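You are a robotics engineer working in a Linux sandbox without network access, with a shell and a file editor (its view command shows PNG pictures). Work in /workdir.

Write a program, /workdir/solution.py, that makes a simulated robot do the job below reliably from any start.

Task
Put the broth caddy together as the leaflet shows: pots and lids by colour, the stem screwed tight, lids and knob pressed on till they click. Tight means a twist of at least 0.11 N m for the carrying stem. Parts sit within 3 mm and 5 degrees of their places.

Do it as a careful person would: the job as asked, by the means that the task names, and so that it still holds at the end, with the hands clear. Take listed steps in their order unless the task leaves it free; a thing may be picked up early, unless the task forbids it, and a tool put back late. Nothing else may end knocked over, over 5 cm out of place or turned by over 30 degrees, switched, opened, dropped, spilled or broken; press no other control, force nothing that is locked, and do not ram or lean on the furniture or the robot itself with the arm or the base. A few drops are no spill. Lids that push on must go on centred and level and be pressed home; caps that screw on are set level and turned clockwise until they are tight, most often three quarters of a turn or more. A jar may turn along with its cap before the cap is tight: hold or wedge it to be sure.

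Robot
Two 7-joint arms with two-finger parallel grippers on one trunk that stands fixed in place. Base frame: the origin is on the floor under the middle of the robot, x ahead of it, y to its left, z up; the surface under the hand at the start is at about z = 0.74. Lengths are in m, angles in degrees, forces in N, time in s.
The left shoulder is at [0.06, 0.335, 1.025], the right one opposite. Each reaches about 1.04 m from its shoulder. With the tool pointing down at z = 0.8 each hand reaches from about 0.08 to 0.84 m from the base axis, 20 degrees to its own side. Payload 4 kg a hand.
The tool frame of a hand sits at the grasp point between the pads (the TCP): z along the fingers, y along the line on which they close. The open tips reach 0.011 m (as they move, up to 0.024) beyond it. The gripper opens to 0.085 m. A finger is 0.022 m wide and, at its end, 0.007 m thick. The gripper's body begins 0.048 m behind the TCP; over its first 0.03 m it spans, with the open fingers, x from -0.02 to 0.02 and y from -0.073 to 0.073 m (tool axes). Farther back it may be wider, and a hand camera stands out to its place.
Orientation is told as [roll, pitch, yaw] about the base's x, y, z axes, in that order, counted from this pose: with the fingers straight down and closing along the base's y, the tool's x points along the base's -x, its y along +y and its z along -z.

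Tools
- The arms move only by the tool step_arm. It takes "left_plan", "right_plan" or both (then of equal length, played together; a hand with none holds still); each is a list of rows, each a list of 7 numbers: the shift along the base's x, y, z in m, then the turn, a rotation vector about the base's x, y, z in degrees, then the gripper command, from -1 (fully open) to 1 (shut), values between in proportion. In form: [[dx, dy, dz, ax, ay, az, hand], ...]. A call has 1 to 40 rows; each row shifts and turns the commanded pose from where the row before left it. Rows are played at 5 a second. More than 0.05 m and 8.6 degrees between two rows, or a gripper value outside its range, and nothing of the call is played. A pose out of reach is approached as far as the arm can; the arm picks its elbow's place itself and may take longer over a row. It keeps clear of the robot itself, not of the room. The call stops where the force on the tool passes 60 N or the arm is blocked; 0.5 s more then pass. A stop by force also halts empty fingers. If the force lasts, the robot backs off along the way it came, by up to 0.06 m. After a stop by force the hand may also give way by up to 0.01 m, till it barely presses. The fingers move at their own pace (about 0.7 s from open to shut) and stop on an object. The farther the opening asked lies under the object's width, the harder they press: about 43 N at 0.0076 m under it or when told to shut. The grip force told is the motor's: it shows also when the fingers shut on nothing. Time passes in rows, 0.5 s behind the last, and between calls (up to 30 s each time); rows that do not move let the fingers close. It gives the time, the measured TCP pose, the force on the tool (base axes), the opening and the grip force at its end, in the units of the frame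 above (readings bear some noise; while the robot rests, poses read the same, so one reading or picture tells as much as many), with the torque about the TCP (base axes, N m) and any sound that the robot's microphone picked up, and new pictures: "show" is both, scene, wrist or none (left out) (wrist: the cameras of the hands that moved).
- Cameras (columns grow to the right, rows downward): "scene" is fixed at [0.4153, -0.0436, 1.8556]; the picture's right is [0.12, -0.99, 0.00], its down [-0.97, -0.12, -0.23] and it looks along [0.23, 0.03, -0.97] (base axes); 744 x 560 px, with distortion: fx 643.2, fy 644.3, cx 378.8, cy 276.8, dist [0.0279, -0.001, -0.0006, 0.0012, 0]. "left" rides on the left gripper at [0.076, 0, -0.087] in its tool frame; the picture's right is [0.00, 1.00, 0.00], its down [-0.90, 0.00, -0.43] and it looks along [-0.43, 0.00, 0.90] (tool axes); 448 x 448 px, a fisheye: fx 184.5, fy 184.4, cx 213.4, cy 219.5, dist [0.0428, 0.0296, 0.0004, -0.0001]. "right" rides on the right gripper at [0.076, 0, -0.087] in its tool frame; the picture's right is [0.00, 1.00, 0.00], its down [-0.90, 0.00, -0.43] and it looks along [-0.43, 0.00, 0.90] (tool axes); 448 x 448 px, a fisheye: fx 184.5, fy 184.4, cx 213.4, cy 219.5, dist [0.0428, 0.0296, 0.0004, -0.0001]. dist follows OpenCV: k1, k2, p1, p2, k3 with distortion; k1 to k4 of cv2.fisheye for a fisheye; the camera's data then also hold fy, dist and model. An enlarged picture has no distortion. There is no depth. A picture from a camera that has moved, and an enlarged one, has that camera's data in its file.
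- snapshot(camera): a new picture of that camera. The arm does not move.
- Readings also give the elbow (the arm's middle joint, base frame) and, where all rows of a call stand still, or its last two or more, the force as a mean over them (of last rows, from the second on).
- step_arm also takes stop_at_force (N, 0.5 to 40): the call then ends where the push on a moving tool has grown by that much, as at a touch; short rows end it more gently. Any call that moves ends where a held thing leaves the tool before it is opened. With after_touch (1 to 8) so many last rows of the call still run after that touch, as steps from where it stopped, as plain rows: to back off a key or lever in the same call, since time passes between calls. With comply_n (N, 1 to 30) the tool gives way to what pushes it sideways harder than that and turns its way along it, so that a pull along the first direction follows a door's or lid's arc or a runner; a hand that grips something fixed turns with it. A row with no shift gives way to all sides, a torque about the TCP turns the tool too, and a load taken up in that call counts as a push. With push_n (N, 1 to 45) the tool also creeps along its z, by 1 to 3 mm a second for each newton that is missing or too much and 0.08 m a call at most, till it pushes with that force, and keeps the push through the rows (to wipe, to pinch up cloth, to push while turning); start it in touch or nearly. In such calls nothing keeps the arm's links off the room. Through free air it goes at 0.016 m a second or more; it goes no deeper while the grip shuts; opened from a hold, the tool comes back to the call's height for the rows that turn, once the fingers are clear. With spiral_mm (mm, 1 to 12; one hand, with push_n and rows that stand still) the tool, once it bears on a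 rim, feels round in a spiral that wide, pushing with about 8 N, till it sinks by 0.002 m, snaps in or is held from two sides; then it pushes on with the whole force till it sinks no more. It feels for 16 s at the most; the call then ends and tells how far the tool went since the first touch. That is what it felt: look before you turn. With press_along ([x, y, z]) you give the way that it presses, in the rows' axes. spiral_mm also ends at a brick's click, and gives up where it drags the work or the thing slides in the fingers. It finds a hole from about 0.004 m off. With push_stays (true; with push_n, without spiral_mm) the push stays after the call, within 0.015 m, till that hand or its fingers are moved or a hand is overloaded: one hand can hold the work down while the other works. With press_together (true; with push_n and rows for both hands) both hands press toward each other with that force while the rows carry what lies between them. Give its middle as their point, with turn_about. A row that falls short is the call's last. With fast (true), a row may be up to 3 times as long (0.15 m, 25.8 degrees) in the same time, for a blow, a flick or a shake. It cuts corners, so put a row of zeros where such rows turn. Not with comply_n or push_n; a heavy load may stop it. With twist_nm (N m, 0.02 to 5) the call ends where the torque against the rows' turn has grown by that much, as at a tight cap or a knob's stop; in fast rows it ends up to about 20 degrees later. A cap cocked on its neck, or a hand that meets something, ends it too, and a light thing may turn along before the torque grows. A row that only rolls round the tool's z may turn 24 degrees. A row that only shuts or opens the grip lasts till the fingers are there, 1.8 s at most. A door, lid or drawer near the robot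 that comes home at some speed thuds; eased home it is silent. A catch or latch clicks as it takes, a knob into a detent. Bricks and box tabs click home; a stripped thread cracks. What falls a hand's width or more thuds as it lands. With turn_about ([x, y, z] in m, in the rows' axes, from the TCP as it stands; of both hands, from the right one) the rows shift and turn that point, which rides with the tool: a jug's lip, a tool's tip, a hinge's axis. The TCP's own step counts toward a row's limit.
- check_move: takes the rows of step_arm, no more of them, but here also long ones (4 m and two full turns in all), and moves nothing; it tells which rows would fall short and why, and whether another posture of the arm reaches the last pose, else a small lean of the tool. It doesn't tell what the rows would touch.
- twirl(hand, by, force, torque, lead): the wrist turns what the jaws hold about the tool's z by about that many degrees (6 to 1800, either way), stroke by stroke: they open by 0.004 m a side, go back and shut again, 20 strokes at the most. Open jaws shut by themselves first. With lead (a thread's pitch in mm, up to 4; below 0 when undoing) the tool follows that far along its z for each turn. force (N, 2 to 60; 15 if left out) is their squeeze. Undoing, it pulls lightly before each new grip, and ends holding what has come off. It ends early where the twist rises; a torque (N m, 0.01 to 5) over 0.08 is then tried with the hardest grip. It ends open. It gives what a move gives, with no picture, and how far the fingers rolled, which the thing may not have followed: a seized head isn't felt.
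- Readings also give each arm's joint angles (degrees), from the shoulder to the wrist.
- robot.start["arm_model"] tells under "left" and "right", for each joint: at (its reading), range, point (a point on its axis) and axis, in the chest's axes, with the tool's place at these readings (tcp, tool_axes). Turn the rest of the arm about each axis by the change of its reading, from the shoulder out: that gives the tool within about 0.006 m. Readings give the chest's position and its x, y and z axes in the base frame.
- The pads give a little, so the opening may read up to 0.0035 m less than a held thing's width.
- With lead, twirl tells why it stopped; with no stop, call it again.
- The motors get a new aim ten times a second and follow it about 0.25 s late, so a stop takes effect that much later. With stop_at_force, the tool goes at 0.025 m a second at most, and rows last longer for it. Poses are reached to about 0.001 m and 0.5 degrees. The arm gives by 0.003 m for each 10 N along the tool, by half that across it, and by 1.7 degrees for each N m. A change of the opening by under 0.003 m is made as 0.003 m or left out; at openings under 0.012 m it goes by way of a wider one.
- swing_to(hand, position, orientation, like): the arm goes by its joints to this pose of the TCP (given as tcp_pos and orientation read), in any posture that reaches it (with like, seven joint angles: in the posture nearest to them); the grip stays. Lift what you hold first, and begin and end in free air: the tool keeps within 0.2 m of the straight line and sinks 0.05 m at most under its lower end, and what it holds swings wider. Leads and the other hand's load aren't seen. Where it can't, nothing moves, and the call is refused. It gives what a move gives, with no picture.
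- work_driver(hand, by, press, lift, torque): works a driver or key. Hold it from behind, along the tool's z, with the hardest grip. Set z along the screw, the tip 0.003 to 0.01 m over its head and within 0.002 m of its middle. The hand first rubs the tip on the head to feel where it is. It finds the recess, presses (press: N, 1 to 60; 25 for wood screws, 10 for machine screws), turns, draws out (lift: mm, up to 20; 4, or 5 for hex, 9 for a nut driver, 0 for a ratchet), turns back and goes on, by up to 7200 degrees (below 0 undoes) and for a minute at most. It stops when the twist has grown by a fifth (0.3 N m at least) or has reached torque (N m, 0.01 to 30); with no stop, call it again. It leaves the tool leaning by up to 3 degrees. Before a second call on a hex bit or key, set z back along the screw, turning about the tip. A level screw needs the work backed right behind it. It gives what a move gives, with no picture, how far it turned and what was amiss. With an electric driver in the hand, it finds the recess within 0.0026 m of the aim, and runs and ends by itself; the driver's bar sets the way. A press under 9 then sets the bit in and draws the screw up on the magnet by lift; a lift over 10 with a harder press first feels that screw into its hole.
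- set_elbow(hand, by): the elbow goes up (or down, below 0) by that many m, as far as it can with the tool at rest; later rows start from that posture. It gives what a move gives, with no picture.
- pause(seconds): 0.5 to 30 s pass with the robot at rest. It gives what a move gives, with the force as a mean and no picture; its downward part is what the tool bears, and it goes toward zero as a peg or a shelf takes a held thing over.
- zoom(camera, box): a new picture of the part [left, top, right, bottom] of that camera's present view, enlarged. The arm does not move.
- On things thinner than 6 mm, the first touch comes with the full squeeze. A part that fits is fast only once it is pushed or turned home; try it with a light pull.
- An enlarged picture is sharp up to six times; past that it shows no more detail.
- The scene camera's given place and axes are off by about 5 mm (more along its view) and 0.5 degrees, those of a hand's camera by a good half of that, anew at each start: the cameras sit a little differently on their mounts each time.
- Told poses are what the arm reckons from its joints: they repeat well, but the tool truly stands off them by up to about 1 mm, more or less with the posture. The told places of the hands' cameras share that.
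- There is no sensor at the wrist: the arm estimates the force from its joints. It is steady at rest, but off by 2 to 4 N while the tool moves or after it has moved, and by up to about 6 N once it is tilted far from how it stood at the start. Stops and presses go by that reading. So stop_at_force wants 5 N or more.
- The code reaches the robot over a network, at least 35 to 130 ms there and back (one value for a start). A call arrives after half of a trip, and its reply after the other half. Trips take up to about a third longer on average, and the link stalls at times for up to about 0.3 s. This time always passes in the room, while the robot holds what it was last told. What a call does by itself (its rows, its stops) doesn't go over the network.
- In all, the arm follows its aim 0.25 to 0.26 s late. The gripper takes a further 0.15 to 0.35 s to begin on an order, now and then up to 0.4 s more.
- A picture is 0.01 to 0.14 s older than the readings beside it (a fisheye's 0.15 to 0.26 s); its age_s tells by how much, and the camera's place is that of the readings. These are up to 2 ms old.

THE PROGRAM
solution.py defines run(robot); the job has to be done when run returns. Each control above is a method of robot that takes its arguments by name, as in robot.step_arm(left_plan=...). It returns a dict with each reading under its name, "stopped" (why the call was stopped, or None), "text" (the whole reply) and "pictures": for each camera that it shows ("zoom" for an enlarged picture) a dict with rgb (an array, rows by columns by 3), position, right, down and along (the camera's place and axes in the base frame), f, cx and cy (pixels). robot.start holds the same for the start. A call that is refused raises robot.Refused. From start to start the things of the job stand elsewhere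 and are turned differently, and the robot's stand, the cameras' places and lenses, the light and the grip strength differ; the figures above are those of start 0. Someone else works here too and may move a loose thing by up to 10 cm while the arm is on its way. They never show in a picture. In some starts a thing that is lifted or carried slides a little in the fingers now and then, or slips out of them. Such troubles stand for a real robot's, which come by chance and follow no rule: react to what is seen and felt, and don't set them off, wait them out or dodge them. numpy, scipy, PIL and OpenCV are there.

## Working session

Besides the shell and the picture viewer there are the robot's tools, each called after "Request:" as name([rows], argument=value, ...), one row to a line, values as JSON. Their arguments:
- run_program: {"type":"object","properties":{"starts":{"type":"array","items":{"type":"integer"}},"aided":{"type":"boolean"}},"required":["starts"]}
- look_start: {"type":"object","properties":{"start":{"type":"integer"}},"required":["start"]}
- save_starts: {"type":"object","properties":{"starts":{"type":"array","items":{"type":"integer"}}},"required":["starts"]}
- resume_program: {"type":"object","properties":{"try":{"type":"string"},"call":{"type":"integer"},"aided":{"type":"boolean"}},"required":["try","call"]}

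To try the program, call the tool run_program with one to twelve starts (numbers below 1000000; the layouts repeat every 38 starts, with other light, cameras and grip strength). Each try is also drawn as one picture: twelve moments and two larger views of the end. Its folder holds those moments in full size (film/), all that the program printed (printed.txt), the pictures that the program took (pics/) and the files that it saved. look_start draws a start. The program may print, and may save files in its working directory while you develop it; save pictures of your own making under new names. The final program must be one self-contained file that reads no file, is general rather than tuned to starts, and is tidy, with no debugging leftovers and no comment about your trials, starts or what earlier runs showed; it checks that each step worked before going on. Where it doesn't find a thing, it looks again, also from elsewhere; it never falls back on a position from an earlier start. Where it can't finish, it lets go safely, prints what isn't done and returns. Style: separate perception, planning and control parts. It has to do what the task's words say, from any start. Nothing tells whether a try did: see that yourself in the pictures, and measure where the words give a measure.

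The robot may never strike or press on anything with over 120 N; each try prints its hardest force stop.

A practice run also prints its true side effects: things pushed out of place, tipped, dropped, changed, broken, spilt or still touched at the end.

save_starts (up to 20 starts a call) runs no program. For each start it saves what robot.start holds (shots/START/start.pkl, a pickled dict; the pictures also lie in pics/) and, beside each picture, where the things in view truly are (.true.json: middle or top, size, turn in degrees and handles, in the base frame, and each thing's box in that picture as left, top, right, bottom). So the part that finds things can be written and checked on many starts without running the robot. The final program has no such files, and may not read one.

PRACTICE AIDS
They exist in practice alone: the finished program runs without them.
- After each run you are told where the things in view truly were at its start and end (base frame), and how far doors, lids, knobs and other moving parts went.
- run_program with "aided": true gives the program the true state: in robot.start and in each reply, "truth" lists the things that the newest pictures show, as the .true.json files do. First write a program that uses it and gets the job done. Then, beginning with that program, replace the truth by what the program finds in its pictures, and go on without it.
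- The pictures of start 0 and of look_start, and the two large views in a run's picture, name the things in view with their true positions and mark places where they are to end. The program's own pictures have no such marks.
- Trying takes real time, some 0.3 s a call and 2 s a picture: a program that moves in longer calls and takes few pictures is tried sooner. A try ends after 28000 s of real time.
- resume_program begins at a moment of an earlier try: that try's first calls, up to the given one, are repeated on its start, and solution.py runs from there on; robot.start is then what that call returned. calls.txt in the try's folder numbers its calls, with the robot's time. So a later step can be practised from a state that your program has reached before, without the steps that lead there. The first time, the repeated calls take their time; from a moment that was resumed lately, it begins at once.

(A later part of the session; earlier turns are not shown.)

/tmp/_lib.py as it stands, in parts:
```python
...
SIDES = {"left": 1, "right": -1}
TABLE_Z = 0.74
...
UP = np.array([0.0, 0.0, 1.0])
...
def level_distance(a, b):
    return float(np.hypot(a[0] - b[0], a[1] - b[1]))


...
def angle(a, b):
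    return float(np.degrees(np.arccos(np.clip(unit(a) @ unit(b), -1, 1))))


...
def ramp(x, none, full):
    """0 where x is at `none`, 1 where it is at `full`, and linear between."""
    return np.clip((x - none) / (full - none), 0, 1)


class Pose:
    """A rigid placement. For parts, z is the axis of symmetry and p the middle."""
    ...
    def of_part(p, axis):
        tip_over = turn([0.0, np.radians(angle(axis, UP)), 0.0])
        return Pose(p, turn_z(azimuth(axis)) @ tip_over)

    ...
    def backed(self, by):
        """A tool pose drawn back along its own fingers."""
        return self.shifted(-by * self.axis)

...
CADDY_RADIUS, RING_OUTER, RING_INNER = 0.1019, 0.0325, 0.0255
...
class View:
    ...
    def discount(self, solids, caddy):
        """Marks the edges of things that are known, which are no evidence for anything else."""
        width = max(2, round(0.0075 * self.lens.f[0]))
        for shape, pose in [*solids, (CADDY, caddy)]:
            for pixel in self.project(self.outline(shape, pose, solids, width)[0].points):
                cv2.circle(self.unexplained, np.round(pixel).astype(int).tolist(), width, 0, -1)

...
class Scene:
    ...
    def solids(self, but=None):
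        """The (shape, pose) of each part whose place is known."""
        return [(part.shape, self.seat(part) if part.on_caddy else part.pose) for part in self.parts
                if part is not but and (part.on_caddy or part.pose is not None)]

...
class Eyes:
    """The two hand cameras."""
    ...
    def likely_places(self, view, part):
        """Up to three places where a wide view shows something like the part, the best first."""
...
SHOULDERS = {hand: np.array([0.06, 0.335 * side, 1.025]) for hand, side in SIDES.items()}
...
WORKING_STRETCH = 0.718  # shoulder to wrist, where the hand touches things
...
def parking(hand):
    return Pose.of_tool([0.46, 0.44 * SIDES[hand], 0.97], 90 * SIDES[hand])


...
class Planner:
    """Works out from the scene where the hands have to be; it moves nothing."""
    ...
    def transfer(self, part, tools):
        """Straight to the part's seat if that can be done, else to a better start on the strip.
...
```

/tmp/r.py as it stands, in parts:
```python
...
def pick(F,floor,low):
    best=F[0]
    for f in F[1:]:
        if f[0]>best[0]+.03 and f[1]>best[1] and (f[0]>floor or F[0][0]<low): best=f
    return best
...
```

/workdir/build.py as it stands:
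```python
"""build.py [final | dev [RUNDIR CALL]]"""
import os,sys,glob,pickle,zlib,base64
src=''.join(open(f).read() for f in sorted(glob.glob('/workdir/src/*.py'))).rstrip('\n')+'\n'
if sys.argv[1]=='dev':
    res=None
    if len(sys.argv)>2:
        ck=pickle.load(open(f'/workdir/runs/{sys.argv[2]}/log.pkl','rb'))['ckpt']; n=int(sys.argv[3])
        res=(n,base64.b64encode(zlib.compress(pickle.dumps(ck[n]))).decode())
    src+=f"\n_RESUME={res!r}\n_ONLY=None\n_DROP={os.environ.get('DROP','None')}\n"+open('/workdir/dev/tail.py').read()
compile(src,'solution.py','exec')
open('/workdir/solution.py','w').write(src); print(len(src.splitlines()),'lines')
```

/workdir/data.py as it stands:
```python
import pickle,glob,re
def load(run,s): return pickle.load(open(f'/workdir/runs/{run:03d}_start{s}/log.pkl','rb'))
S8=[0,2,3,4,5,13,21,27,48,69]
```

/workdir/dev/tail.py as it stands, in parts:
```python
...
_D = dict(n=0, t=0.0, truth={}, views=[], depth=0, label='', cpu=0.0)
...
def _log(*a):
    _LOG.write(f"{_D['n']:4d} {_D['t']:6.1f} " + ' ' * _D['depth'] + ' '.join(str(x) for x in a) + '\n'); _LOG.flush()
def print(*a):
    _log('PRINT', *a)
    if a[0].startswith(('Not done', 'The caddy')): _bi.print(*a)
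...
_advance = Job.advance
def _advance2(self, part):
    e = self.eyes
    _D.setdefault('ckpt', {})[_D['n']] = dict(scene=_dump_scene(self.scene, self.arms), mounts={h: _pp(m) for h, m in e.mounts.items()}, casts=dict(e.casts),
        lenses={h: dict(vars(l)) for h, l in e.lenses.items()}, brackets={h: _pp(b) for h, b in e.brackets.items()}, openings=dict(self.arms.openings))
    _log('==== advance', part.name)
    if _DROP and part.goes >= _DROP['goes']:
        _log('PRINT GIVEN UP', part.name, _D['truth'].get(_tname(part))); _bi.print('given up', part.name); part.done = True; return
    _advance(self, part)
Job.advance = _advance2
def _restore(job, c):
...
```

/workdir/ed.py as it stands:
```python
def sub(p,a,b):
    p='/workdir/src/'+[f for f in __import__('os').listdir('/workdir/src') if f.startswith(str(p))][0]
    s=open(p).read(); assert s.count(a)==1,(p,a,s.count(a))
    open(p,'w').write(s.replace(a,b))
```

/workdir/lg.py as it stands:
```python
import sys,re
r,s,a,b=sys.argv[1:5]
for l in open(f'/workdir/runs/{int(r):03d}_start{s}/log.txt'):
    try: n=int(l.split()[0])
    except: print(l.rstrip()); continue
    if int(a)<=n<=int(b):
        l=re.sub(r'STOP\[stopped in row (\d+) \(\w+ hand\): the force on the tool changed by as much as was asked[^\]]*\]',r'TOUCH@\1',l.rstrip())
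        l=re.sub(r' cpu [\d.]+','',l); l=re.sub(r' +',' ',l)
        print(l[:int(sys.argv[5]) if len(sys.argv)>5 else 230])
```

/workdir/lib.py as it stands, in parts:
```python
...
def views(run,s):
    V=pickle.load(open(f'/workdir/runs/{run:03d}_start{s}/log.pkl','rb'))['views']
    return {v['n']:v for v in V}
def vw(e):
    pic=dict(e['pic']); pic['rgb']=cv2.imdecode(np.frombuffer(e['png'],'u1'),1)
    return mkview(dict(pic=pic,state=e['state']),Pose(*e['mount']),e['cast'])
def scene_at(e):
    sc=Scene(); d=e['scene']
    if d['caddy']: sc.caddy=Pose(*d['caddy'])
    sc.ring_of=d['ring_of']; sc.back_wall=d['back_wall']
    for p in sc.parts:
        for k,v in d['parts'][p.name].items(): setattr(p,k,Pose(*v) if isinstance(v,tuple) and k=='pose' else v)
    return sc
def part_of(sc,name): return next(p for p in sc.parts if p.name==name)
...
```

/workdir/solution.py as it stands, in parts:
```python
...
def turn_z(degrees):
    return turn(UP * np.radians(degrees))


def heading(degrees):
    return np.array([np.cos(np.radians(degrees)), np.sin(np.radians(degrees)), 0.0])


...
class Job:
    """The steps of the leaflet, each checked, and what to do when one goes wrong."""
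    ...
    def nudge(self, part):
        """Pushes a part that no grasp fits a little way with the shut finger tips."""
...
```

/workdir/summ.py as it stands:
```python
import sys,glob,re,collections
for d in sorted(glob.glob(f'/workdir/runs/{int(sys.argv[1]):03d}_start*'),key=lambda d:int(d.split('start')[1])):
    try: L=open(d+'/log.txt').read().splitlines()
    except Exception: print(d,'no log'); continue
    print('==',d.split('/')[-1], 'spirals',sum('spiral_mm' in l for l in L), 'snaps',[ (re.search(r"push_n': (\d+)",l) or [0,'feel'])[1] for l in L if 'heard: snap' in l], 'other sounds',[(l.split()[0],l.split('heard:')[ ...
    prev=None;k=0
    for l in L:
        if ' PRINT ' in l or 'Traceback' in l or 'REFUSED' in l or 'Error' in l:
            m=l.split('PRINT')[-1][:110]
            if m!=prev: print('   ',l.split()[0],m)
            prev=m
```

View /tmp/a.png

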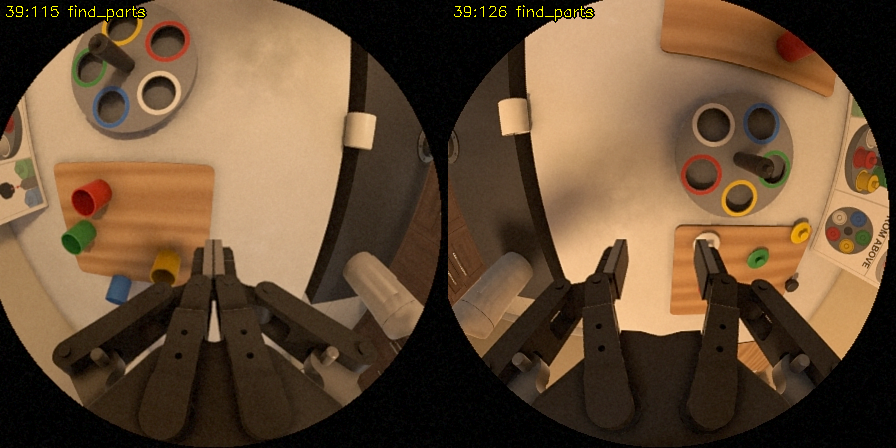

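```bash
cd /workdir && cp -r src src_v016 && python - <<'E'
from ed import sub
sub('00','''FREE_STRIP_X = 0.37''','''GAP_X, GAP_Z = 0.23, TABLE_Z - 0.011  # a pot may lodge between the table and the robot's stand
FREE_STRIP_X = 0.37''')
sub(35,"WORK_AREA = ((0.21, 0.93)","WORK_AREA = ((0.14, 0.93)")
sub(40,'''        if level_distance(spot, self.caddy.p) > CADDY_RADIUS + 0.02:
''','''        if spot[0] < GAP_X:
            return [GAP_Z, TABLE_Z]
        if level_distance(spot, self.caddy.p) > CADDY_RADIUS + 0.02:
''')
sub(50,'''        possible = ((stretch < WORKING_STRETCH) & (stretch > 0.36) & (bend > 25) & (bend < 112)
                    & (lean < 62) & (np.abs(roll) < 155) & (low > self.floor + 0.002)
                    & (overhang < 0.025) & (wrists[:, 1] * SIDES[hand] > -0.2)
                    & (wrists[:, 0] > 0.25))
        strain = ((lean / 40) ** 2 + (roll / 150) ** 4 + ramp(stretch, 0.69, 0.72) ** 2
                  + ramp(stretch, 0.5, 0.36) + 2 * ramp(bend, 45, 25) + ramp(bend, 95, 112))
''','''        from_arms = np.min([np.hypot(*(wrists - at).T[:2]) for at in SHOULDERS.values()], axis=0)
        possible = ((stretch < WORKING_STRETCH) & (bend > 25) & (bend < 112) & (lean < 62)
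                    & (np.abs(roll) < 155) & (low > self.floor + 0.002) & (overhang < 0.025)
                    & (wrists[:, 1] * SIDES[hand] > -0.2) & (wrists[:, 0] > 0.15)
                    & (from_arms > 0.25) & (stretch > 0.3))
        cramped = (wrists[:, 0] < 0.25) | (stretch < 0.36)
        strain = ((lean / 40) ** 2 + (roll / 150) ** 4 + ramp(stretch, 0.69, 0.72) ** 2
                  + ramp(stretch, 0.5, 0.36) + 2 * ramp(bend, 45, 25) + ramp(bend, 95, 112)
                  + 10 * cramped)
''')
E
cat t_astray.py | head -50; cat > t_gap.py <<'E'
from lib import *
V=views(16,39)
for n in (110,115,120,126,131):
    e=V[n]; v=vw(e); sc=scene_at(e); part=part_of(sc,'white pot')
    ey=Eyes.__new__(Eyes); ey.scene=sc
    v.discount(sc.solids(),sc.caddy)
    t=time.time(); print(n,ey.likely_places(v,part),round(time.time()-t,1))
pl=Planner(sc)
for y in np.arange(-.4,.41,.05):
    part.pose=Pose.of_part([.18,y,.754],[0,1,0])
    r=pl.transfer(part,{h:parking(h) for h in SIDES})
    print(round(y,2), r and f"{r.hand} slant {angle(r.grasp.held.axis, -UP):.0f} pick {r.pick.p} lean {180 - r.pick.tilt:.0f} wrist {r.pick.backed(.31).p} goal {r.goal.tilt:.0f} cost {r.cost:.1f}")
E
python t_gap.py
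```

```text
"""t_astray.py runglob [filter]: re-run track_part on the saved views of astray parts"""
from lib import *
from t_plan import tname
import collections,re
from multiprocessing import Pool
cv2.setNumThreads(1)
class FakeEyes(Eyes):
    def __init__(s,sc,e): s.scene=sc; s.e=e
    def close(s,*a): return vw(s.e)
def one(job):
    r,s,n,name,old=job
    e=VV[r,s][n]; sc=scene_at(e); p=part_of(sc,name); t=e['truth'].get(tname(p))
    v=vw(e); c=np.array(t['centre']); t0=time.process_time()
    spot=p.pose.p if p.pose is not None else v.on_level(v.size/2.,old[2] if old is not None else .77)
    true=norm((spot-c)[:2])<.035
    if p.pose is not None and norm(p.pose.p-c)>.02: p.pose=None
    import lib; keep={}; sp=search_part
    def spy(*a): keep['f']=f=sp(*a); return f
    lib.search_part=spy
    FakeEyes(sc,e).track_part(e['hand'],p,spot); lib.search_part=sp; f=keep['f']
    return (r,s,n,name,true,t['tilt'],None if old is None else round(norm(old-c)*1e3), None if p.pose is None else (round(norm(p.pose.p-c)*1e3,1),round(p.pose.tilt-t['tilt']),round(f.support,2)),round(time.process_time()-t0,1))
VV={}; jobs=[]
for d in sorted(glob.glob(f'/workdir/runs/{sys.argv[1]}_start*')):
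    r=int(d.split('/')[-1][:3]); s=int(d.split('start')[1]); VV[r,s]=V=views(r,s); seen=collections.Counter()
    for l in open(d+'/log.txt'):
        if '< track_part' not in l: continue
        n=int(l.split()[0]); name=l.split('track_part ')[1]; name=' '.join(name.split()[:1 if name.split()[0] in('stem','knob') else 2])
        if len(sys.argv)>2 and sys.argv[2] not in name or not V[n]['scene']['parts'][name].get('astray'): continue
        m=re.search(name+r' \[([^\]]*)\]',l); old=m and np.array(m[1].split(),float)
        seen[name]+=1
        if seen[name]<=10: jobs.append((r,s,n,name,old))
if __name__=='__main__':
    print(len(jobs),flush=True)
    res=Pool(2).map(one,jobs,1); pickle.dump(res,open('/tmp/astray.pkl','wb'))
    print('true',sum(a[4] for a in res),'found',sum(a[4] and a[7] is not None for a in res),'false',sum(not a[4] for a in res),'cpu',np.mean([a[8] for a in res]))
    for a in res:
        if (a[4] and (a[7] is None or a[7][0]>4.5 or abs(a[7][1])>6 or a[7][2]<.75)) or (not a[4] and a[7] is not None and a[7][0]>4.5): print(a)
110 [array([ 0.5841, -0.0185,  0.773 ]), array([ 0.5208, -0.0239,  0.773 ]), array([ 0.6129, -0.0802,  0.773 ])] 10.8
115 [array([0.1841, 0.0118, 0.7588]), array([ 0.5117, -0.0116,  0.773 ]), array([0.826 , 0.0714, 0.7698])] 9.7
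120 [array([ 0.601 , -0.0127,  0.773 ]), array([0.8445, 0.0093, 0.7795]), array([ 0.5371, -0.0178,  0.773 ])] 10.5
126 [array([0.1821, 0.0105, 0.7588]), array([ 0.6078, -0.082 ,  0.7782]), array([ 0.8671, -0.1711,  0.7689])] 10.7
131 [array([ 0.6253, -0.0798,  0.773 ]), array([ 0.5927, -0.0266,  0.7782]), array([ 0.5354, -0.0235,  0.773 ])] 12.5
-0.4 right slant 128 pick [ 0.18   -0.4288  0.7668] lean 38 wrist [ 0.18   -0.6176  1.0128] goal 90 cost 44.8
-0.35 None
-0.3 right slant 45 pick [ 0.18   -0.2696  0.7654] lean 45 wrist [ 0.18   -0.0504  0.9846] goal 0 cost 20.3
-0.25 right slant 45 pick [ 0.18   -0.2196  0.7654] lean 45 wrist [ 0.18   -0.0004  0.9846] goal 0 cost 20.3
-0.2 right slant 45 pick [ 0.18   -0.1696  0.7654] lean 45 wrist [0.18   0.0496 0.9846] goal 0 cost 19.9
-0.15 right slant 45 pick [ 0.18   -0.1196  0.7654] lean 45 wrist [0.18   0.0996 0.9846] goal 0 cost 19.6
-0.1 right slant 52 pick [ 0.18   -0.0892  0.7668] lean 38 wrist [0.18   0.0996 1.0128] goal 0 cost 20.9
-0.05 right slant 60 pick [ 0.18   -0.0409  0.768 ] lean 30 wrist [0.18   0.1141 1.0365] goal 0 cost 22.0
-0.0 right slant 75 pick [0.18   0.0045 0.7672] lean 15 wrist [0.18   0.0848 1.0666] goal 90 cost 22.3
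0.05 right slant 83 pick [0.18   0.0528 0.7675] lean 8 wrist [0.18   0.0932 1.0749] goal 90 cost 24.8
0.1 right slant 83 pick [0.1831 0.1034 0.7717] lean 12 wrist [0.2365 0.1438 1.0744] goal 90 cost 26.8
0.15 right slant 90 pick [0.1828 0.151  0.7699] lean 10 wrist [0.2366 0.151  1.0752] goal 90 cost 28.2
0.2 left slant 113 pick [0.18   0.1748 0.7689] lean 23 wrist [0.18   0.0562 1.0553] goal 90 cost 36.6
0.25 left slant 128 pick [0.18   0.2412 0.7668] lean 38 wrist [0.18   0.0524 1.0128] goal 90 cost 41.6
0.3 left slant 135 pick [0.18   0.2696 0.7654] lean 45 wrist [0.18   0.0504 0.9846] goal 90 cost 47.6
0.35 None
0.4 left slant 45 pick [0.18   0.4304 0.7654] lean 45 wrist [0.18   0.6496 0.9846] goal 0 cost 20.9
```

```bash
cd /workdir && python build.py dev 016_start39 108
```

```text
2235 lines
```

Request:
resume_program(try="016_start39", call=108, aided=true)

```text
start 39: the program ran to its end; ended at 762 s after 277 calls; force stops 0; side effects: none; picture: runs/017_start39/film.png
truly, at the start (base frame, m): broth caddy middle [0.564, -0.068, 0.759], turned -97.0 degrees; red broth pot middle [0.647, 0.127, 0.777], turned -63.0 degrees; yellow broth pot middle [0.531, 0.276, 0.777], turned 39.0 degrees; green broth pot middle [0.707, 0.208, 0.777], turned 6.0 degrees; blue broth pot middle [0.659, 0.353, 0.775], turned 72.0 degrees; white broth pot middle [0.461, 0.171, 0.777], turned 22.0 degrees; carrying stem middle [0.722, 0.119, 0.76], turned -163.0 degrees; carrying knob middle [0.777, -0.367, 0.76], turned 3.0 degrees; red pot lid middle [0.549, -0.355, 0.76], turned 59.0 degrees; yellow pot lid middle [0.74, -0.213, 0.76], turned -122.0 degrees; green pot lid middle [0.649, -0.277, 0.76], turned 38.0 degrees; blue pot lid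 middle [0.603, -0.445, 0.76], turned -14.0 degrees; white pot lid middle [0.526, -0.235, 0.76], turned 51.0 degrees; lid board middle [0.624, -0.336, 0.744], turned -91.0 degrees; pot board middle [0.606, 0.211, 0.744], turned -95.0 degrees
truly, at the end (base frame, m): broth caddy middle [0.563, -0.071, 0.759], turned -100.0 degrees; red broth pot middle [0.503, -0.101, 0.773], turned 52.0 degrees; yellow broth pot middle [0.572, -0.137, 0.773], turned -12.0 degrees; green broth pot middle [0.629, -0.083, 0.773], turned -47.0 degrees; blue broth pot middle [0.594, -0.012, 0.773], turned 154.0 degrees; white broth pot middle [0.516, -0.023, 0.773], turned -131.0 degrees; carrying stem middle [0.563, -0.071, 0.811], turned -125.0 degrees; carrying knob middle [0.563, -0.071, 0.858], turned 6.0 degrees; red pot lid middle [0.503, -0.101, 0.808], turned 52.0 degrees; yellow pot lid middle [0.572, -0.137, 0.808], turned -111.0 degrees; green pot lid middle [0.629, -0.083, 0.808], turned 24.0 degrees; blue pot lid middle [0.594, -0.012, 0.808], turned -53.0 degrees; white pot lid middle [0.516, -0.023, 0.808], turned 48.0 degrees; lid board middle [0.624, -0.336, 0.744], turned -91.0 degrees; pot board middle [0.606, 0.211, 0.744], turned -95.0 degrees
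truly, parts that move: brown mailer right inner wall turns from 90 (shut) to 0 (open) degrees: 0 at the start, 0 to 0 on the way, 0 at the end
The caddy is put together.
```

```bash
cd /workdir && python summ.py 17; python lg.py 17 39 114 175 200 | grep -v "None TRUE" | head -70
```

```text
== 017_start39 spirals 0 snaps ['24', '24', '24', '24', '24', '24'] other sounds []
    385  The caddy is put together.
 114 357.5 .step_ L 6r -> [0.4397 0.1203 0.9598] [-0.1, -0.1, 90.1] F[0.4, 0.3, 0.1] w0.0
 114 357.5 > find_parts ['white pot']
 116 357.5 < track_part white pot [0.1817 0.0109 0.7545] tilt 90.0@-90 ERR [ 1.7 -3.1 0.5] truetilt 90 yaw 0.0 sup 0.97 vis 1.00
 116 357.5 < find_parts missing []
 117 357.5 > approach ['white pot']
 117 357.5 < transfer white pot left held [-0.0009 0. 0.014 ] slant 68 pick [0.1815 0.0047 0.7671] lean 23 yaw 91 place [ 0.3742 -0.0749 0.7773] lean 25 yaw -108 goal 90 cost 21.6
 118 374.0 .step_ L 12r -> [ 0.1805 -0.0219 0.8321] [-0.7, -22.1, 90.4] F[-1.9, -0.9, -0.7] w0.0662
 119 374.0 < track_part white pot [0.1804 0.0125 0.7546] tilt 89.6@-90 ERR [ 0.4 -1.5 0.6] truetilt 90 yaw 0.0 sup 0.85 vis 1.00
 119 374.0 < transfer white pot left held [-0.0009 0. 0.014 ] slant 68 pick [0.1804 0.0064 0.7672] lean 22 yaw 90 place [ 0.3742 -0.0749 0.7773] lean 25 yaw -108 goal 90 cost 21.0
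 119 374.0 > pick_up []
 120 378.6 .step_ L 2r -> [ 0.181 -0.0148 0.8183] [-0.2, -22.1, 90.7] F[-2.1, -0.9, -1.5] w0.067
 121 381.6 .step_ L 7r {'stop_at_force': 9} -> [0.1799 0.0067 0.7672] [-0.1, -22.2, 90.2] F[-0.2, -2.2, -0.9] w0.0662
 122 383.5 .step_ L 1r -> [0.18 0.0064 0.7676] [-0.2, -22.1, 90.2] F[0.3, -2.3, -0.5] w0.05
 123 384.5 .step_ L 2r -> [0.181 0.0064 0.8067] [0.3, -22.2, 90.5] F[-1.4, -0.4, -3.2] w0.05
 123 384.5 > put_down ['left']
 124 390.9 .step_ L 29r -> [ 0.3735 -0.0754 0.8369] [-10.8, -22.2, -106.0] F[0.0, 0.1, 0.6] w0.0497
 125 390.9 < measure_load held [-0.0019 0.0005 0.015 ] [ 0.9196 -0.0021 -0.393 ] -> [ 0.3692 -0.0818 0.8239] tilt 89.4@70 ERR [ 0.2 -0.8 -0.1] truetilt 89 yaw 160.0 sup 0.91 vis 1.00
 126 392.2 .step_ L 3r -> [ 0.3766 -0.0739 0.8374] [-21.7, -21.6, -101.8] F[-0.6, 1.5, 0.8] w0.0497
 127 395.7 .step_ L 9r {'stop_at_force': 7} -> [ 0.3772 -0.0747 0.7772] [-21.6, -21.7, -101.8] F[-1.4, 0.1, 1.1] w0.0497 TOUCH@8
 127 395.7 > let_go ['left']
 128 396.9 .step_ L 1r -> [ 0.3772 -0.0747 0.7771] [-21.6, -21.7, -101.8] F[-1.3, -0.2, 0.2] w0.0544
 129 398.1 .step_ L 1r -> [ 0.3773 -0.0747 0.7771] [-21.6, -21.7, -101.8] F[-1.4, -0.3, 0.3] w0.0623
 130 399.3 .step_ L 3r -> [ 0.4069 -0.0562 0.8377] [-21.6, -21.7, -101.8] F[-1.9, 0.8, 0.8] w0.0623
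 131 399.3 < track_part white pot [ 0.372 -0.0813 0.7653] tilt 89.8@70 ERR [ 1. -0.3 0.3] truetilt 90 yaw 160.0 sup 0.93 vis 1.00
 131 399.3 ==== advance white pot
 131 399.3 > approach ['white pot']
 131 399.3 < transfer white pot right held [-0.0134 0. 0.0186] slant 45 pick [ 0.3798 -0.0601 0.769 ] lean 45 yaw -110 place [0.3728 0.0777 0.7917] lean 45 yaw -40 goal 0 cost 6.7
 132 406.9 .step_ L 27r -> [0.4592 0.4396 0.9697] [0.1, -0.2, 90.1] F[-0.4, 0.1, -0.6] w0.0623
 133 410.9 .step_ R 17r -> [ 0.3965 -0.0134 0.8184] [-0.1, -45.0, -110.2] F[-0.8, 1.9, 2.1] w0.0659
 134 410.9 < track_part white pot [ 0.3714 -0.0825 0.7656] tilt 90.0@70 ERR [ 0.4 -1.5 0.6] truetilt 90 yaw 160.0 sup 0.80 vis 1.00
 134 410.9 < transfer white pot right held [-0.0134 0. 0.0186] slant 45 pick [ 0.3794 -0.0613 0.7692] lean 45 yaw -110 place [0.3728 0.0777 0.7917] lean 45 yaw -40 goal 0 cost 6.4
 134 410.9 > pick_up []
 135 413.6 .step_ R 2r -> [ 0.3945 -0.0255 0.8084] [-2.1, -44.7, -108.8] F[0.4, 1.4, 3.0] w0.0659
 136 416.6 .step_ R 7r {'stop_at_force': 9} -> [ 0.3792 -0.0615 0.769 ] [-2.0, -45.3, -108.9] F[0.8, 2.5, 3.4] w0.0659
 137 418.5 .step_ R 1r -> [ 0.3793 -0.0614 0.7693] [-1.9, -45.3, -108.9] F[0.9, 2.5, 3.2] w0.0497
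 138 419.5 .step_ R 2r -> [ 0.3793 -0.0607 0.8089] [-2.8, -44.9, -108.8] F[0.1, 1.9, 1.0] w0.0497
 138 419.5 > put_down ['right']
 139 425.1 .step_ R 25r -> [0.3718 0.0769 0.8519] [0.2, 45.0, -39.9] F[0.1, 1.4, 0.5] w0.0497
 140 425.1 < measure_load held [-0.0132 -0.0007 0.0181] [ 0.7016 0.0001 -0.7126] -> [0.3688 0.0786 0.8297] tilt 0.5@-57 ERR [ 0.8 -1.4 -1.3] truetilt 0 yaw -124.0 sup 0.89 vis 0.95
 141 428.6 .step_ R 9r {'stop_at_force': 7} -> [0.3734 0.078 0.7903] [-0.1, 44.9, -40.1] F[-0.9, 2.2, 3.4] w0.0497 TOUCH@8
 141 428.6 > let_go ['right']
 142 430.1 .step_ R 1r -> [0.3734 0.078 0.7903] [-0.1, 44.9, -40.1] F[-1.2, 2.2, 2.6] w0.0544
 143 431.3 .step_ R 1r -> [0.3734 0.078 0.7903] [-0.1, 44.9, -40.1] F[-1.2, 2.2, 2.6] w0.0623
 144 432.4 .step_ R 3r -> [0.4118 0.0463 0.84 ] [0.0, 44.9, -40.1] F[-0.7, 2.3, 1.0] w0.0623
 145 432.4 < track_part white pot [0.37 0.0796 0.7683] tilt 0.0@108 ERR [ 0. -1.4 -0.7] truetilt 0 yaw -124.0 sup 0.91 vis 1.00
 145 432.4 ==== advance white pot
 145 432.4 > approach ['white pot']
 145 432.4 < transfer white pot left held [0.0025 0. 0.024 ] slant 7 pick [0.3702 0.079 0.7924] lean 7 yaw 105 place [ 0.5154 -0.0251 0.7971] lean 7 yaw 105 goal None cost 0.9
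 146 438.4 .step_ R 19r -> [ 0.46 -0.4396 0.9704] [-0.1, -0.2, -90.0] F[-0.3, 1.6, -0.8] w0.0623
 147 441.5 .step_ L 13r -> [0.372 0.0709 0.8614] [-0.1, -7.4, 104.4] F[-0.6, -0.8, 0.0] w0.0662
 148 441.5 < track_part white pot [0.3699 0.0803 0.7689] tilt 0.2@-106 ERR [-0.1 -0.7 -0.1] truetilt 0 yaw -124.0 sup 0.92 vis 1.00
 148 441.5 < transfer white pot left held [0.0025 0. 0.024 ] slant 7 pick [0.3702 0.0796 0.793 ] lean 8 yaw 110 place [ 0.5154 -0.0251 0.7971] lean 7 yaw 105 goal None cost 0.8
 148 441.5 > pick_up []
 149 444.0 .step_ L 2r -> [0.3727 0.0722 0.8476] [-0.2, -7.8, 110.2] F[-1.0, -0.1, 1.0] w0.0662
 150 447.0 .step_ L 7r {'stop_at_force': 9} -> [0.3699 0.0795 0.7935] [-0.2, -7.8, 110.1] F[-0.1, 0.8, 0.3] w0.0662
 151 448.9 .step_ L 1r -> [0.3699 0.0794 0.7939] [-0.2, -7.8, 110.1] F[-0.4, 0.4, 0.6] w0.0493
 152 449.9 .step_ L 2r -> [0.3708 0.0796 0.8329] [0.1, -7.4, 110.1] F[-0.3, 1.0, -2.2] w0.0493
 152 449.9 > put_in []
 153 452.8 .step_ L 12r -> [ 0.5153 -0.0249 0.9437] [-0.1, -7.6, 105.3] F[-1.7, 0.3, -1.4] w0.0493
 154 452.8 < track_caddy True [ 0.5633 -0.0725 0.766 ] tilt 0.0@0 ERR [ 1.3 -0.5 0. ] truetilt 0 yaw -100.0 az 62.1 z 0.7661 sup 0.94 vis 0.98
 155 454.4 .step_ L 4r -> [ 0.5169 -0.0245 0.8588] [0.1, -7.3, 102.1] F[-1.6, -0.3, 0.8] w0.0493
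 156 454.4 < track_caddy True [ 0.5631 -0.0728 0.766 ] tilt 0.0@0 ERR [ 1.1 -0.8 0. ] truetilt 0 yaw -100.0 az 62.1 z 0.7660 sup 0.93 vis 0.88
 156 454.4 < measure_seat [ 0.5165 -0.0247 0.773 ] (nominal [ 0.5165 -0.0247 0.773 ]) sup 0.93 vis 0.88
 157 454.4 < measure_load held [0.0031 0.0003 0.0245] [-0.1336 -0.0017 -0.991 ] -> [ 0.5166 -0.0245 0.8341] tilt 0.4@75 ERR [ 0.6 -0.5 0.1] truetilt 1 yaw -132.0 sup 0.86 vis 0.98
 157 454.4 > lower_in ['left', array([ 0.5168, -0.0249, 0.7977]), Kind(name='pot', shape=<<run_path>.Solid object at 0x7f458296cb90>, attitudes=[(0, 1), (16, 8), (90, 18), (180, 1)], flat_tilts=(0, 90
 158 455.8 .step_ L 2r -> [ 0.5169 -0.0257 0.8378] [-0.1, -7.8, 102.2] F[-0.7, 1.2, -1.7] w0.0493
 159 456.8 .step_ L 2r -> [ 0.5165 -0.0247 0.8269] [-0.1, -7.8, 102.2] F[-0.1, -0.3, 0.8] w0.0493
 160 459.1 .step_ L 5r {'stop_at_force': 7} -> [ 0.5173 -0.0252 0.7981] [-0.1, -7.8, 102.2] F[-1.3, 0.0, 1.6] w0.0493 TOUCH@5
 160 459.1 > let_go ['left']
 161 460.5 .step_ L 1r -> [ 0.5173 -0.0252 0.7981] [-0.1, -7.8, 102.2] F[-1.0, -0.2, 0.9] w0.054
```

```bash
cd /workdir && python - <<'E'
s=open('dev/tail.py').read()
s=s.replace('''    _advance(self, part)
Job.advance''','''    if _RIG and part.goes == 1 and part.name in _RIG['shift']:
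        rng = _D.setdefault('rng2', np.random.default_rng(int(self.scene.caddy.p[0] * 1e6)))
        d = heading(rng.uniform(0, 360)) * rng.uniform(0.015, 0.08)
        self.scene.caddy = Pose(self.scene.caddy.p + d, turn_z(rng.uniform(-20, 20)) @ self.scene.caddy.R); _log('PRINT RIG shifted belief', d)
    if _RIG and part.name in _RIG['nudge'] and not _D.setdefault('nudged', {}).get(part.name) and part.pose is not None:
        _D['nudged'][part.name] = 1; _log('PRINT RIG nudge'); self.nudge(part); return
    _advance(self, part)
Job.advance''')
open('dev/tail.py','w').write(s)
s=open('build.py').read()
s=s.replace("_DROP={os.environ.get('DROP','None')}\\n","_DROP={os.environ.get('DROP','None')}\\n_RIG={os.environ.get('RIG','None')}\\n")
open('build.py','w').write(s)
E
RIG='dict(shift=("green pot","red pot","blue lid","red lid","knob"),nudge=("blue pot","white lid"))' python build.py dev; grep -n "^_RIG" solution.py
```

```text
2242 lines
2096:_RIG=dict(shift=("green pot","red pot","blue lid","red lid","knob"),nudge=("blue pot","white lid"))
```

Request:
run_program(starts=[1,2,3,5], aided=true)

```text
start 1: the program ran to its end; ended at 761 s after 384 calls; force stops 0; side effects: none; picture: runs/018_start1/film.png
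truly, at the start (base frame, m): broth caddy middle [0.564, -0.068, 0.759], turned -97.0 degrees; red broth pot middle [0.647, 0.128, 0.777], turned -63.0 degrees; yellow broth pot middle [0.531, 0.276, 0.777], turned 39.0 degrees; green broth pot middle [0.706, 0.208, 0.777], turned 6.0 degrees; blue broth pot middle [0.659, 0.354, 0.775], turned 72.0 degrees; white broth pot middle [0.461, 0.171, 0.777], turned 22.0 degrees; carrying stem middle [0.722, 0.119, 0.76], turned -163.0 degrees; carrying knob middle [0.777, -0.366, 0.76], turned 3.0 degrees; red pot lid middle [0.549, -0.354, 0.76], turned 59.0 degrees; yellow pot lid middle [0.74, -0.213, 0.76], turned -122.0 degrees; green pot lid middle [0.649, -0.276, 0.76], turned 38.0 degrees; blue pot lid middle [0.603, -0.445, 0.76], turned -14.0 degrees; white pot lid middle [0.526, -0.235, 0.76], turned 51.0 degrees; pot board middle [0.606, 0.212, 0.744], turned -95.0 degrees; lid board middle [0.624, -0.336, 0.744], turned -91.0 degrees
truly, at the end (base frame, m): broth caddy middle [0.568, -0.068, 0.759], turned -97.0 degrees; red broth pot middle [0.509, -0.101, 0.773], turned 39.0 degrees; yellow broth pot middle [0.581, -0.134, 0.773], turned 4.0 degrees; green broth pot middle [0.635, -0.077, 0.773], turned -57.0 degrees; blue broth pot middle [0.596, -0.008, 0.773], turned 148.0 degrees; white broth pot middle [0.519, -0.023, 0.773], turned 30.0 degrees; carrying stem middle [0.568, -0.068, 0.811], turned -130.0 degrees; carrying knob middle [0.568, -0.068, 0.858], turned 8.0 degrees; red pot lid middle [0.509, -0.101, 0.808], turned 40.0 degrees; yellow pot lid middle [0.581, -0.134, 0.808], turned -97.0 degrees; green pot lid middle [0.635, -0.077, 0.808], turned 32.0 degrees; blue pot lid middle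 [0.596, -0.008, 0.808], turned 41.0 degrees; white pot lid middle [0.519, -0.023, 0.808], turned -23.0 degrees; lid board middle [0.624, -0.336, 0.744], turned -91.0 degrees; pot board middle [0.606, 0.212, 0.744], turned -95.0 degrees
truly, parts that move: brown mailer right inner wall turns from 90 (shut) to 0 (open) degrees: 0 at the start, 0 to 0 on the way, 0 at the end
The caddy is put together.

start 2: the program ran to its end; ended at 977 s after 451 calls; force stops 0; side effects: none; picture: runs/018_start2/film.png
truly, at the start (base frame, m): broth caddy middle [0.591, -0.066, 0.759], turned -86.0 degrees; red broth pot middle [0.61, 0.152, 0.777], turned -90.0 degrees; yellow broth pot middle [0.477, 0.323, 0.777], turned 68.0 degrees; green broth pot middle [0.635, 0.254, 0.777], turned 129.0 degrees; blue broth pot middle [0.561, 0.364, 0.774], turned -161.0 degrees; white broth pot middle [0.45, 0.126, 0.773], turned -116.0 degrees; carrying stem middle [0.716, 0.157, 0.76], turned 127.0 degrees; carrying knob middle [0.754, -0.447, 0.76], turned 173.0 degrees; red pot lid middle [0.485, -0.401, 0.76], turned 167.0 degrees; yellow pot lid middle [0.736, -0.26, 0.76], turned 30.0 degrees; green pot lid middle [0.61, -0.272, 0.76], turned -90.0 degrees; blue pot lid middle [0.675, -0.458, 0.76], turned -164.0 degrees; white pot lid middle [0.543, -0.257, 0.76], turned -5.0 degrees; lid board middle [0.63, -0.332, 0.744], turned -90.0 degrees; pot board middle [0.63, 0.212, 0.744], turned -90.0 degrees
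truly, at the end (base frame, m): broth caddy middle [0.595, -0.067, 0.759], turned -88.0 degrees; red broth pot middle [0.543, -0.109, 0.773], turned 66.0 degrees; yellow broth pot middle [0.618, -0.13, 0.773], turned 146.0 degrees; green broth pot middle [0.662, -0.064, 0.773], turned -174.0 degrees; blue broth pot middle [0.613, -0.003, 0.773], turned -57.0 degrees; white broth pot middle [0.539, -0.03, 0.773], turned 136.0 degrees; carrying stem middle [0.595, -0.067, 0.811], turned 172.0 degrees; carrying knob middle [0.595, -0.067, 0.858], turned 176.0 degrees; red pot lid middle [0.543, -0.109, 0.808], turned -171.0 degrees; yellow pot lid middle [0.618, -0.13, 0.808], turned 51.0 degrees; green pot lid middle [0.662, -0.064, 0.808], turned -86.0 degrees; blue pot lid middle [0.613, -0.003, 0.808], turned -139.0 degrees; white pot lid middle [0.539, -0.03, 0.808], turned -86.0 degrees; lid board middle [0.63, -0.332, 0.744], turned -90.0 degrees; pot board middle [0.63, 0.212, 0.744], turned -90.0 degrees
truly, parts that move: brown mailer right lid wing turns from 90 (shut) to 0 (open) degrees: 0 at the start, 0 to 0 on the way, 0 at the end
The caddy is put together.

start 3: the program ran to its end; ended at 770 s after 390 calls; force stops 0; side effects: none; picture: runs/018_start3/film.png
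truly, at the start (base frame, m): broth caddy middle [0.632, -0.013, 0.759], turned -90.0 degrees; red broth pot middle [0.683, 0.165, 0.777], turned -163.0 degrees; yellow broth pot middle [0.523, 0.242, 0.777], turned -6.0 degrees; green broth pot middle [0.758, 0.268, 0.777], turned 47.0 degrees; blue broth pot middle [0.648, 0.285, 0.777], turned -25.0 degrees; white broth pot middle [0.567, 0.141, 0.777], turned -3.0 degrees; carrying stem middle [0.821, 0.137, 0.76], turned 137.0 degrees; carrying knob middle [0.807, -0.389, 0.76], turned -58.0 degrees; red pot lid middle [0.574, -0.412, 0.76], turned -59.0 degrees; yellow pot lid middle [0.756, -0.177, 0.76], turned 150.0 degrees; green pot lid middle [0.66, -0.222, 0.76], turned -90.0 degrees; blue pot lid middle [0.723, -0.427, 0.757], turned 116.0 degrees; white pot lid middle [0.549, -0.222, 0.76], turned 135.0 degrees; lid board middle [0.68, -0.282, 0.744], turned -90.0 degrees; pot board middle [0.68, 0.262, 0.744], turned -90.0 degrees
truly, at the end (base frame, m): broth caddy middle [0.639, -0.013, 0.759], turned -91.0 degrees; red broth pot middle [0.585, -0.051, 0.773], turned 127.0 degrees; yellow broth pot middle [0.658, -0.077, 0.773], turned -148.0 degrees; green broth pot middle [0.706, -0.015, 0.773], turned 15.0 degrees; blue broth pot middle [0.661, 0.051, 0.773], turned 92.0 degrees; white broth pot middle [0.586, 0.028, 0.773], turned 17.0 degrees; carrying stem middle [0.639, -0.013, 0.811], turned -115.0 degrees; carrying knob middle [0.639, -0.013, 0.858], turned -27.0 degrees; red pot lid middle [0.585, -0.051, 0.808], turned -58.0 degrees; yellow pot lid middle [0.658, -0.077, 0.808], turned -162.0 degrees; green pot lid middle [0.706, -0.015, 0.808], turned -117.0 degrees; blue pot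 lid middle [0.661, 0.051, 0.808], turned 147.0 degrees; white pot lid middle [0.586, 0.028, 0.808], turned 55.0 degrees; lid board middle [0.68, -0.282, 0.744], turned -90.0 degrees; pot board middle [0.68, 0.262, 0.744], turned -90.0 degrees; green sauce pot middle [0.51, -0.8, 0.764], turned -90.0 degrees
truly, parts that move: brown mailer right inner wall turns from 90 (shut) to 0 (open) degrees: 0 at the start, 0 to 0 on the way, 0 at the end; brown mailer right wall top turns from 90 (shut) to 0 (open) degrees: 0 at the start, 0 to 0 on the way, 0 at the end
The caddy is put together.

start 5: the program ran to its end; ended at 880 s after 430 calls; force stops 0; side effects: none; picture: runs/018_start5/film.png
truly, at the start (base frame, m): broth caddy middle [0.64, -0.11, 0.759], turned -90.0 degrees; red broth pot middle [0.66, 0.102, 0.777], turned -90.0 degrees; yellow broth pot middle [0.528, 0.288, 0.777], turned 158.0 degrees; green broth pot middle [0.737, 0.17, 0.777], turned -149.0 degrees; blue broth pot middle [0.647, 0.247, 0.777], turned 76.0 degrees; white broth pot middle [0.506, 0.076, 0.774], turned -91.0 degrees; carrying stem middle [0.739, 0.05, 0.76], turned -117.0 degrees; carrying knob middle [0.772, -0.43, 0.76], turned 75.0 degrees; red pot lid middle [0.568, -0.424, 0.76], turned 31.0 degrees; yellow pot lid middle [0.795, -0.22, 0.752], turned 60.0 degrees; green pot lid middle [0.663, -0.283, 0.76], turned -50.0 degrees; blue pot lid middle [0.679, -0.445, 0.76], turned 4.0 degrees; white pot lid middle [0.569, -0.278, 0.76], turned -67.0 degrees; pot board middle [0.68, 0.162, 0.744], turned -90.0 degrees; lid board middle [0.68, -0.382, 0.744], turned -90.0 degrees
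truly, at the end (base frame, m): broth caddy middle [0.644, -0.113, 0.759], turned -92.0 degrees; red broth pot middle [0.588, -0.151, 0.773], turned -139.0 degrees; yellow broth pot middle [0.662, -0.178, 0.773], turned 148.0 degrees; green broth pot middle [0.71, -0.116, 0.773], turned 163.0 degrees; blue broth pot middle [0.666, -0.05, 0.773], turned -160.0 degrees; white broth pot middle [0.59, -0.072, 0.773], turned -24.0 degrees; carrying stem middle [0.644, -0.113, 0.811], turned 12.0 degrees; carrying knob middle [0.644, -0.113, 0.858], turned 76.0 degrees; red pot lid middle [0.588, -0.151, 0.808], turned -4.0 degrees; yellow pot lid middle [0.662, -0.178, 0.808], turned 96.0 degrees; green pot lid middle [0.71, -0.116, 0.808], turned -57.0 degrees; blue pot lid middle [0.666, -0.05, 0.808], turned 26.0 degrees; white pot lid middle [0.59, -0.072, 0.808], turned -139.0 degrees; broth cube pack middle [0.56, 0.61, 0.749], turned -6.0 degrees; lid board middle [0.68, -0.382, 0.744], turned -90.0 degrees; brown mailer right inner wall middle [0.407, 0.666, 0.741], turned to 0.0 degrees (shut 90.0, open 0.0)
truly, parts that move: brown mailer right lid wing turns from 90 (shut) to 0 (open) degrees: 0 at the start, 0 to 0 on the way, 0 at the end; brown mailer right inner wall turns from 90 (shut) to 0 (open) degrees: 0 at the start, 0 to 0 on the way, 0 at the end; brown mailer right wall top turns from 90 (shut) to 0 (open) degrees: 0 at the start, 0 to 0 on the way, 0 at the end
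The caddy is put together.
```

```bash
cd /workdir && python summ.py 18 | cut -c1-200; for s in 1 2 3 5; do echo == $s; grep "< find_caddy" runs/018_start$s/log.txt | tail -n +3 | cut -c1-150; done
```

```text
== 018_start1 spirals 0 snaps ['24', '24', '24', '24', '24', '24'] other sounds []
    116  RIG nudge
    149  RIG shifted belief [-0.0213 -0.0026  0.    ]
    193  RIG shifted belief [ 0.0173 -0.0032  0.    ]
    220  RIG nudge
    253  RIG shifted belief [ 0.0286 -0.0108  0.    ]
    325  RIG shifted belief [ 0.0246 -0.0721  0.    ]
    354  RIG shifted belief [-0.0468  0.0503  0.    ]
    384  The caddy is put together.
== 018_start2 spirals 0 snaps ['24', '24', '24', '24', '24', '24'] other sounds [('76', ' thud'), ('201', ' thud')]
    76  stem: it slipped out of the fingers
    159  RIG nudge
    194  RIG shifted belief [ 0.0055 -0.0594  0.    ]
    201  green pot: it slipped out of the fingers
    249  RIG shifted belief [0.0625 0.033  0.    ]
    274  RIG nudge
    314  RIG shifted belief [-0.0107 -0.0152  0.    ]
    392  RIG shifted belief [-0.0199  0.051   0.    ]
    421  RIG shifted belief [-0.0512 -0.0079  0.    ]
    451  The caddy is put together.
== 018_start3 spirals 0 snaps ['24', '24', '24', '24', '24', '24'] other sounds []
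    128  RIG nudge
    162  RIG shifted belief [-0.0435 -0.0453  0.    ]
    203  RIG shifted belief [-0.0119  0.0121  0.    ]
    227  RIG nudge
    260  RIG shifted belief [ 0.0503 -0.0437  0.    ]
    334  RIG shifted belief [-0.0784  0.0135  0.    ]
    360  RIG shifted belief [0.0137 0.0205 0.    ]
    390  The caddy is put together.
== 018_start5 spirals 0 snaps ['24', '24', '24', '24', '24', '24'] other sounds []
    54  stem: it is no longer where it was
    131  RIG nudge
    162  RIG shifted belief [-0.0329  0.0047  0.    ]
    207  RIG shifted belief [0.0011 0.076  0.    ]
    219  red pot: it can't be put in as it sits in the fingers
    248  RIG nudge
    287  RIG shifted belief [-0.0431 -0.0206  0.    ]
    363  RIG shifted belief [-0.0048 -0.0619  0.    ]
    394  RIG shifted belief [-0.0477 -0.01    0.    ]
    430  The caddy is put together.
== 1
 160  422.1  < find_caddy True [ 0.5654 -0.0702  0.766 ] tilt 0.0@0 ERR [ 0.4 -0.2  0. ] truetilt 0 yaw -97.0 sup 0.88 vis 0.86 cpu 0.6
 205  489.5  < find_caddy True [ 0.5651 -0.0702  0.766 ] tilt 0.0@0 ERR [ 0.1 -0.2  0. ] truetilt 0 yaw -97.0 sup 0.87 vis 0.76 cpu 0.6
 264  602.6  < find_caddy False [ 0.5934 -0.0824  0.766 ] tilt 0.0@0 ERR [ 28.4 -12.4   0. ] truetilt 0 yaw -98.0 sup 0.17 vis 0.43 cpu 0.5
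 267  605.2  < find_caddy True [ 0.5652 -0.0715  0.766 ] tilt 0.0@0 ERR [ 0.2 -1.5  0. ] truetilt 0 yaw -98.0 sup 0.87 vis 0.52 cpu 0.5
 336  697.7  < find_caddy False [ 0.5924 -0.1422  0.766 ] tilt 0.0@0 ERR [ 25.4 -73.2   0. ] truetilt 0 yaw -97.0 sup 0.15 vis 0.61 cpu 0.5
 339  700.3  < find_caddy True [ 0.5677 -0.0701  0.766 ] tilt 0.0@0 ERR [ 0.7 -1.1  0. ] truetilt 0 yaw -97.0 sup 0.88 vis 0.52 cpu 0.6
 365  737.5  < find_caddy False [ 0.5211 -0.0198  0.766 ] tilt 0.0@0 ERR [-46.9  49.2   0. ] truetilt 0 yaw -97.0 sup 0.11 vis 0.56 cpu 0.5
 368  740.1  < find_caddy True [ 0.568  -0.0699  0.766 ] tilt 0.0@0 ERR [-0.  -0.9  0. ] truetilt 0 yaw -97.0 sup 0.86 vis 0.53 cpu 0.6
== 2
 217  610.1  < find_caddy True [ 0.5934 -0.0695  0.766 ] tilt 0.0@0 ERR [ 1.4 -0.5  0. ] truetilt 0 yaw -88.0 sup 0.94 vis 0.87 cpu 0.5
 260  677.2  < find_caddy True [ 0.5932 -0.0696  0.766 ] tilt 0.0@0 ERR [ 1.2 -0.6  0. ] truetilt 0 yaw -88.0 sup 0.89 vis 0.75 cpu 0.6
 325  812.1  < find_caddy False [ 0.5821 -0.0856  0.766 ] tilt 0.0@0 ERR [-10.9 -17.6   0. ] truetilt 0 yaw -88.0 sup 0.89 vis 0.43 cpu 0.5
 328  814.6  < find_caddy True [ 0.5938 -0.0693  0.766 ] tilt 0.0@0 ERR [ 0.8 -1.3  0. ] truetilt 0 yaw -88.0 sup 0.88 vis 0.52 cpu 0.5
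 403  912.5  < find_caddy True [ 0.5959 -0.0689  0.766 ] tilt 0.0@0 ERR [ 0.9 -1.9  0. ] truetilt 0 yaw -88.0 sup 0.91 vis 0.39 cpu 0.5
 432  954.0  < find_caddy False [ 0.545  -0.0766  0.766 ] tilt 0.0@0 ERR [-50.   -9.6   0. ] truetilt 0 yaw -88.0 sup 0.14 vis 0.47 cpu 0.5
 435  956.5  < find_caddy True [ 0.5964 -0.0682  0.766 ] tilt 0.0@0 ERR [ 1.4 -1.2  0. ] truetilt 0 yaw -88.0 sup 0.88 vis 0.54 cpu 0.6
== 3
 173  456.3  < find_caddy True [ 0.6354 -0.0142  0.766 ] tilt 0.0@0 ERR [0.4 0.8 0. ] truetilt 0 yaw -91.0 sup 0.93 vis 0.78 cpu 0.6
 214  515.8  < find_caddy True [ 0.6354 -0.014   0.766 ] tilt 0.0@0 ERR [0.4 1.  0. ] truetilt 0 yaw -91.0 sup 0.90 vis 0.63 cpu 0.6
 271  616.9  < find_caddy True [ 0.6362 -0.013   0.766 ] tilt 0.0@0 ERR [1.2 2.  0. ] truetilt 0 yaw -91.0 sup 0.84 vis 0.56 cpu 0.6
 345  710.7  < find_caddy True [ 0.6391 -0.0111  0.766 ] tilt 0.0@0 ERR [1.1 1.9 0. ] truetilt 0 yaw -91.0 sup 0.87 vis 0.53 cpu 0.5
 371  747.8  < find_caddy True [ 0.6399 -0.0109  0.766 ] tilt 0.0@0 ERR [0.9 1.1 0. ] truetilt 0 yaw -91.0 sup 0.87 vis 0.58 cpu 0.5
== 5
 173  483.1  < find_caddy True [ 0.6386 -0.1139  0.766 ] tilt 0.0@0 ERR [-0.4  0.1  0. ] truetilt 0 yaw -92.0 sup 0.92 vis 0.89 cpu 0.6
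 219  554.4  < find_caddy True [ 0.6386 -0.114   0.766 ] tilt 0.0@0 ERR [-0.4  0.   0. ] truetilt 0 yaw -92.0 sup 0.90 vis 0.74 cpu 0.6
 297  715.0  < find_caddy False [ 0.5934 -0.134   0.766 ] tilt 0.0@0 ERR [-46.6 -20.    0. ] truetilt 0 yaw -92.0 sup 0.19 vis 0.45 cpu 0.4
 300  717.3  < find_caddy False [ 0.5934 -0.134   0.766 ] tilt 0.0@0 ERR [-46.6 -20.    0. ] truetilt 0 yaw -92.0 sup 0.19 vis 0.45 cpu 0.5
 303  719.9  < find_caddy True [ 0.6379 -0.1132  0.766 ] tilt 0.0@0 ERR [-2.1  0.8  0. ] truetilt 0 yaw -92.0 sup 0.87 vis 0.49 cpu 0.5
 373  811.4  < find_caddy False [ 0.6359 -0.1738  0.766 ] tilt 0.0@0 ERR [ -7.1 -60.8   0. ] truetilt 0 yaw -92.0 sup 0.17 vis 0.60 cpu 0.4
 376  813.6  < find_caddy False [ 0.6359 -0.1738  0.766 ] tilt 0.0@0 ERR [ -7.1 -60.8   0. ] truetilt 0 yaw -92.0 sup 0.17 vis 0.60 cpu 0.5
 379  816.3  < find_caddy True [ 0.6405 -0.1127  0.766 ] tilt 0.0@0 ERR [-2.5  0.3  0. ] truetilt 0 yaw -92.0 sup 0.89 vis 0.49 cpu 0.6
 405  852.3  < find_caddy False [ 0.5933 -0.1222  0.766 ] tilt 0.0@0 ERR [-49.7  -9.2   0. ] truetilt 0 yaw -92.0 sup 0.16 vis 0.47 cpu 0.5
 408  854.6  < find_caddy False [ 0.5933 -0.1222  0.766 ] tilt 0.0@0 ERR [-49.7  -9.2   0. ] truetilt 0 yaw -92.0 sup 0.16 vis 0.47 cpu 0.5
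 411  857.4  < find_caddy True [ 0.6407 -0.1124  0.766 ] tilt 0.0@0 ERR [-2.3  0.6  0. ] truetilt 0 yaw -92.0 sup 0.89 vis 0.52 cpu 0.5
```

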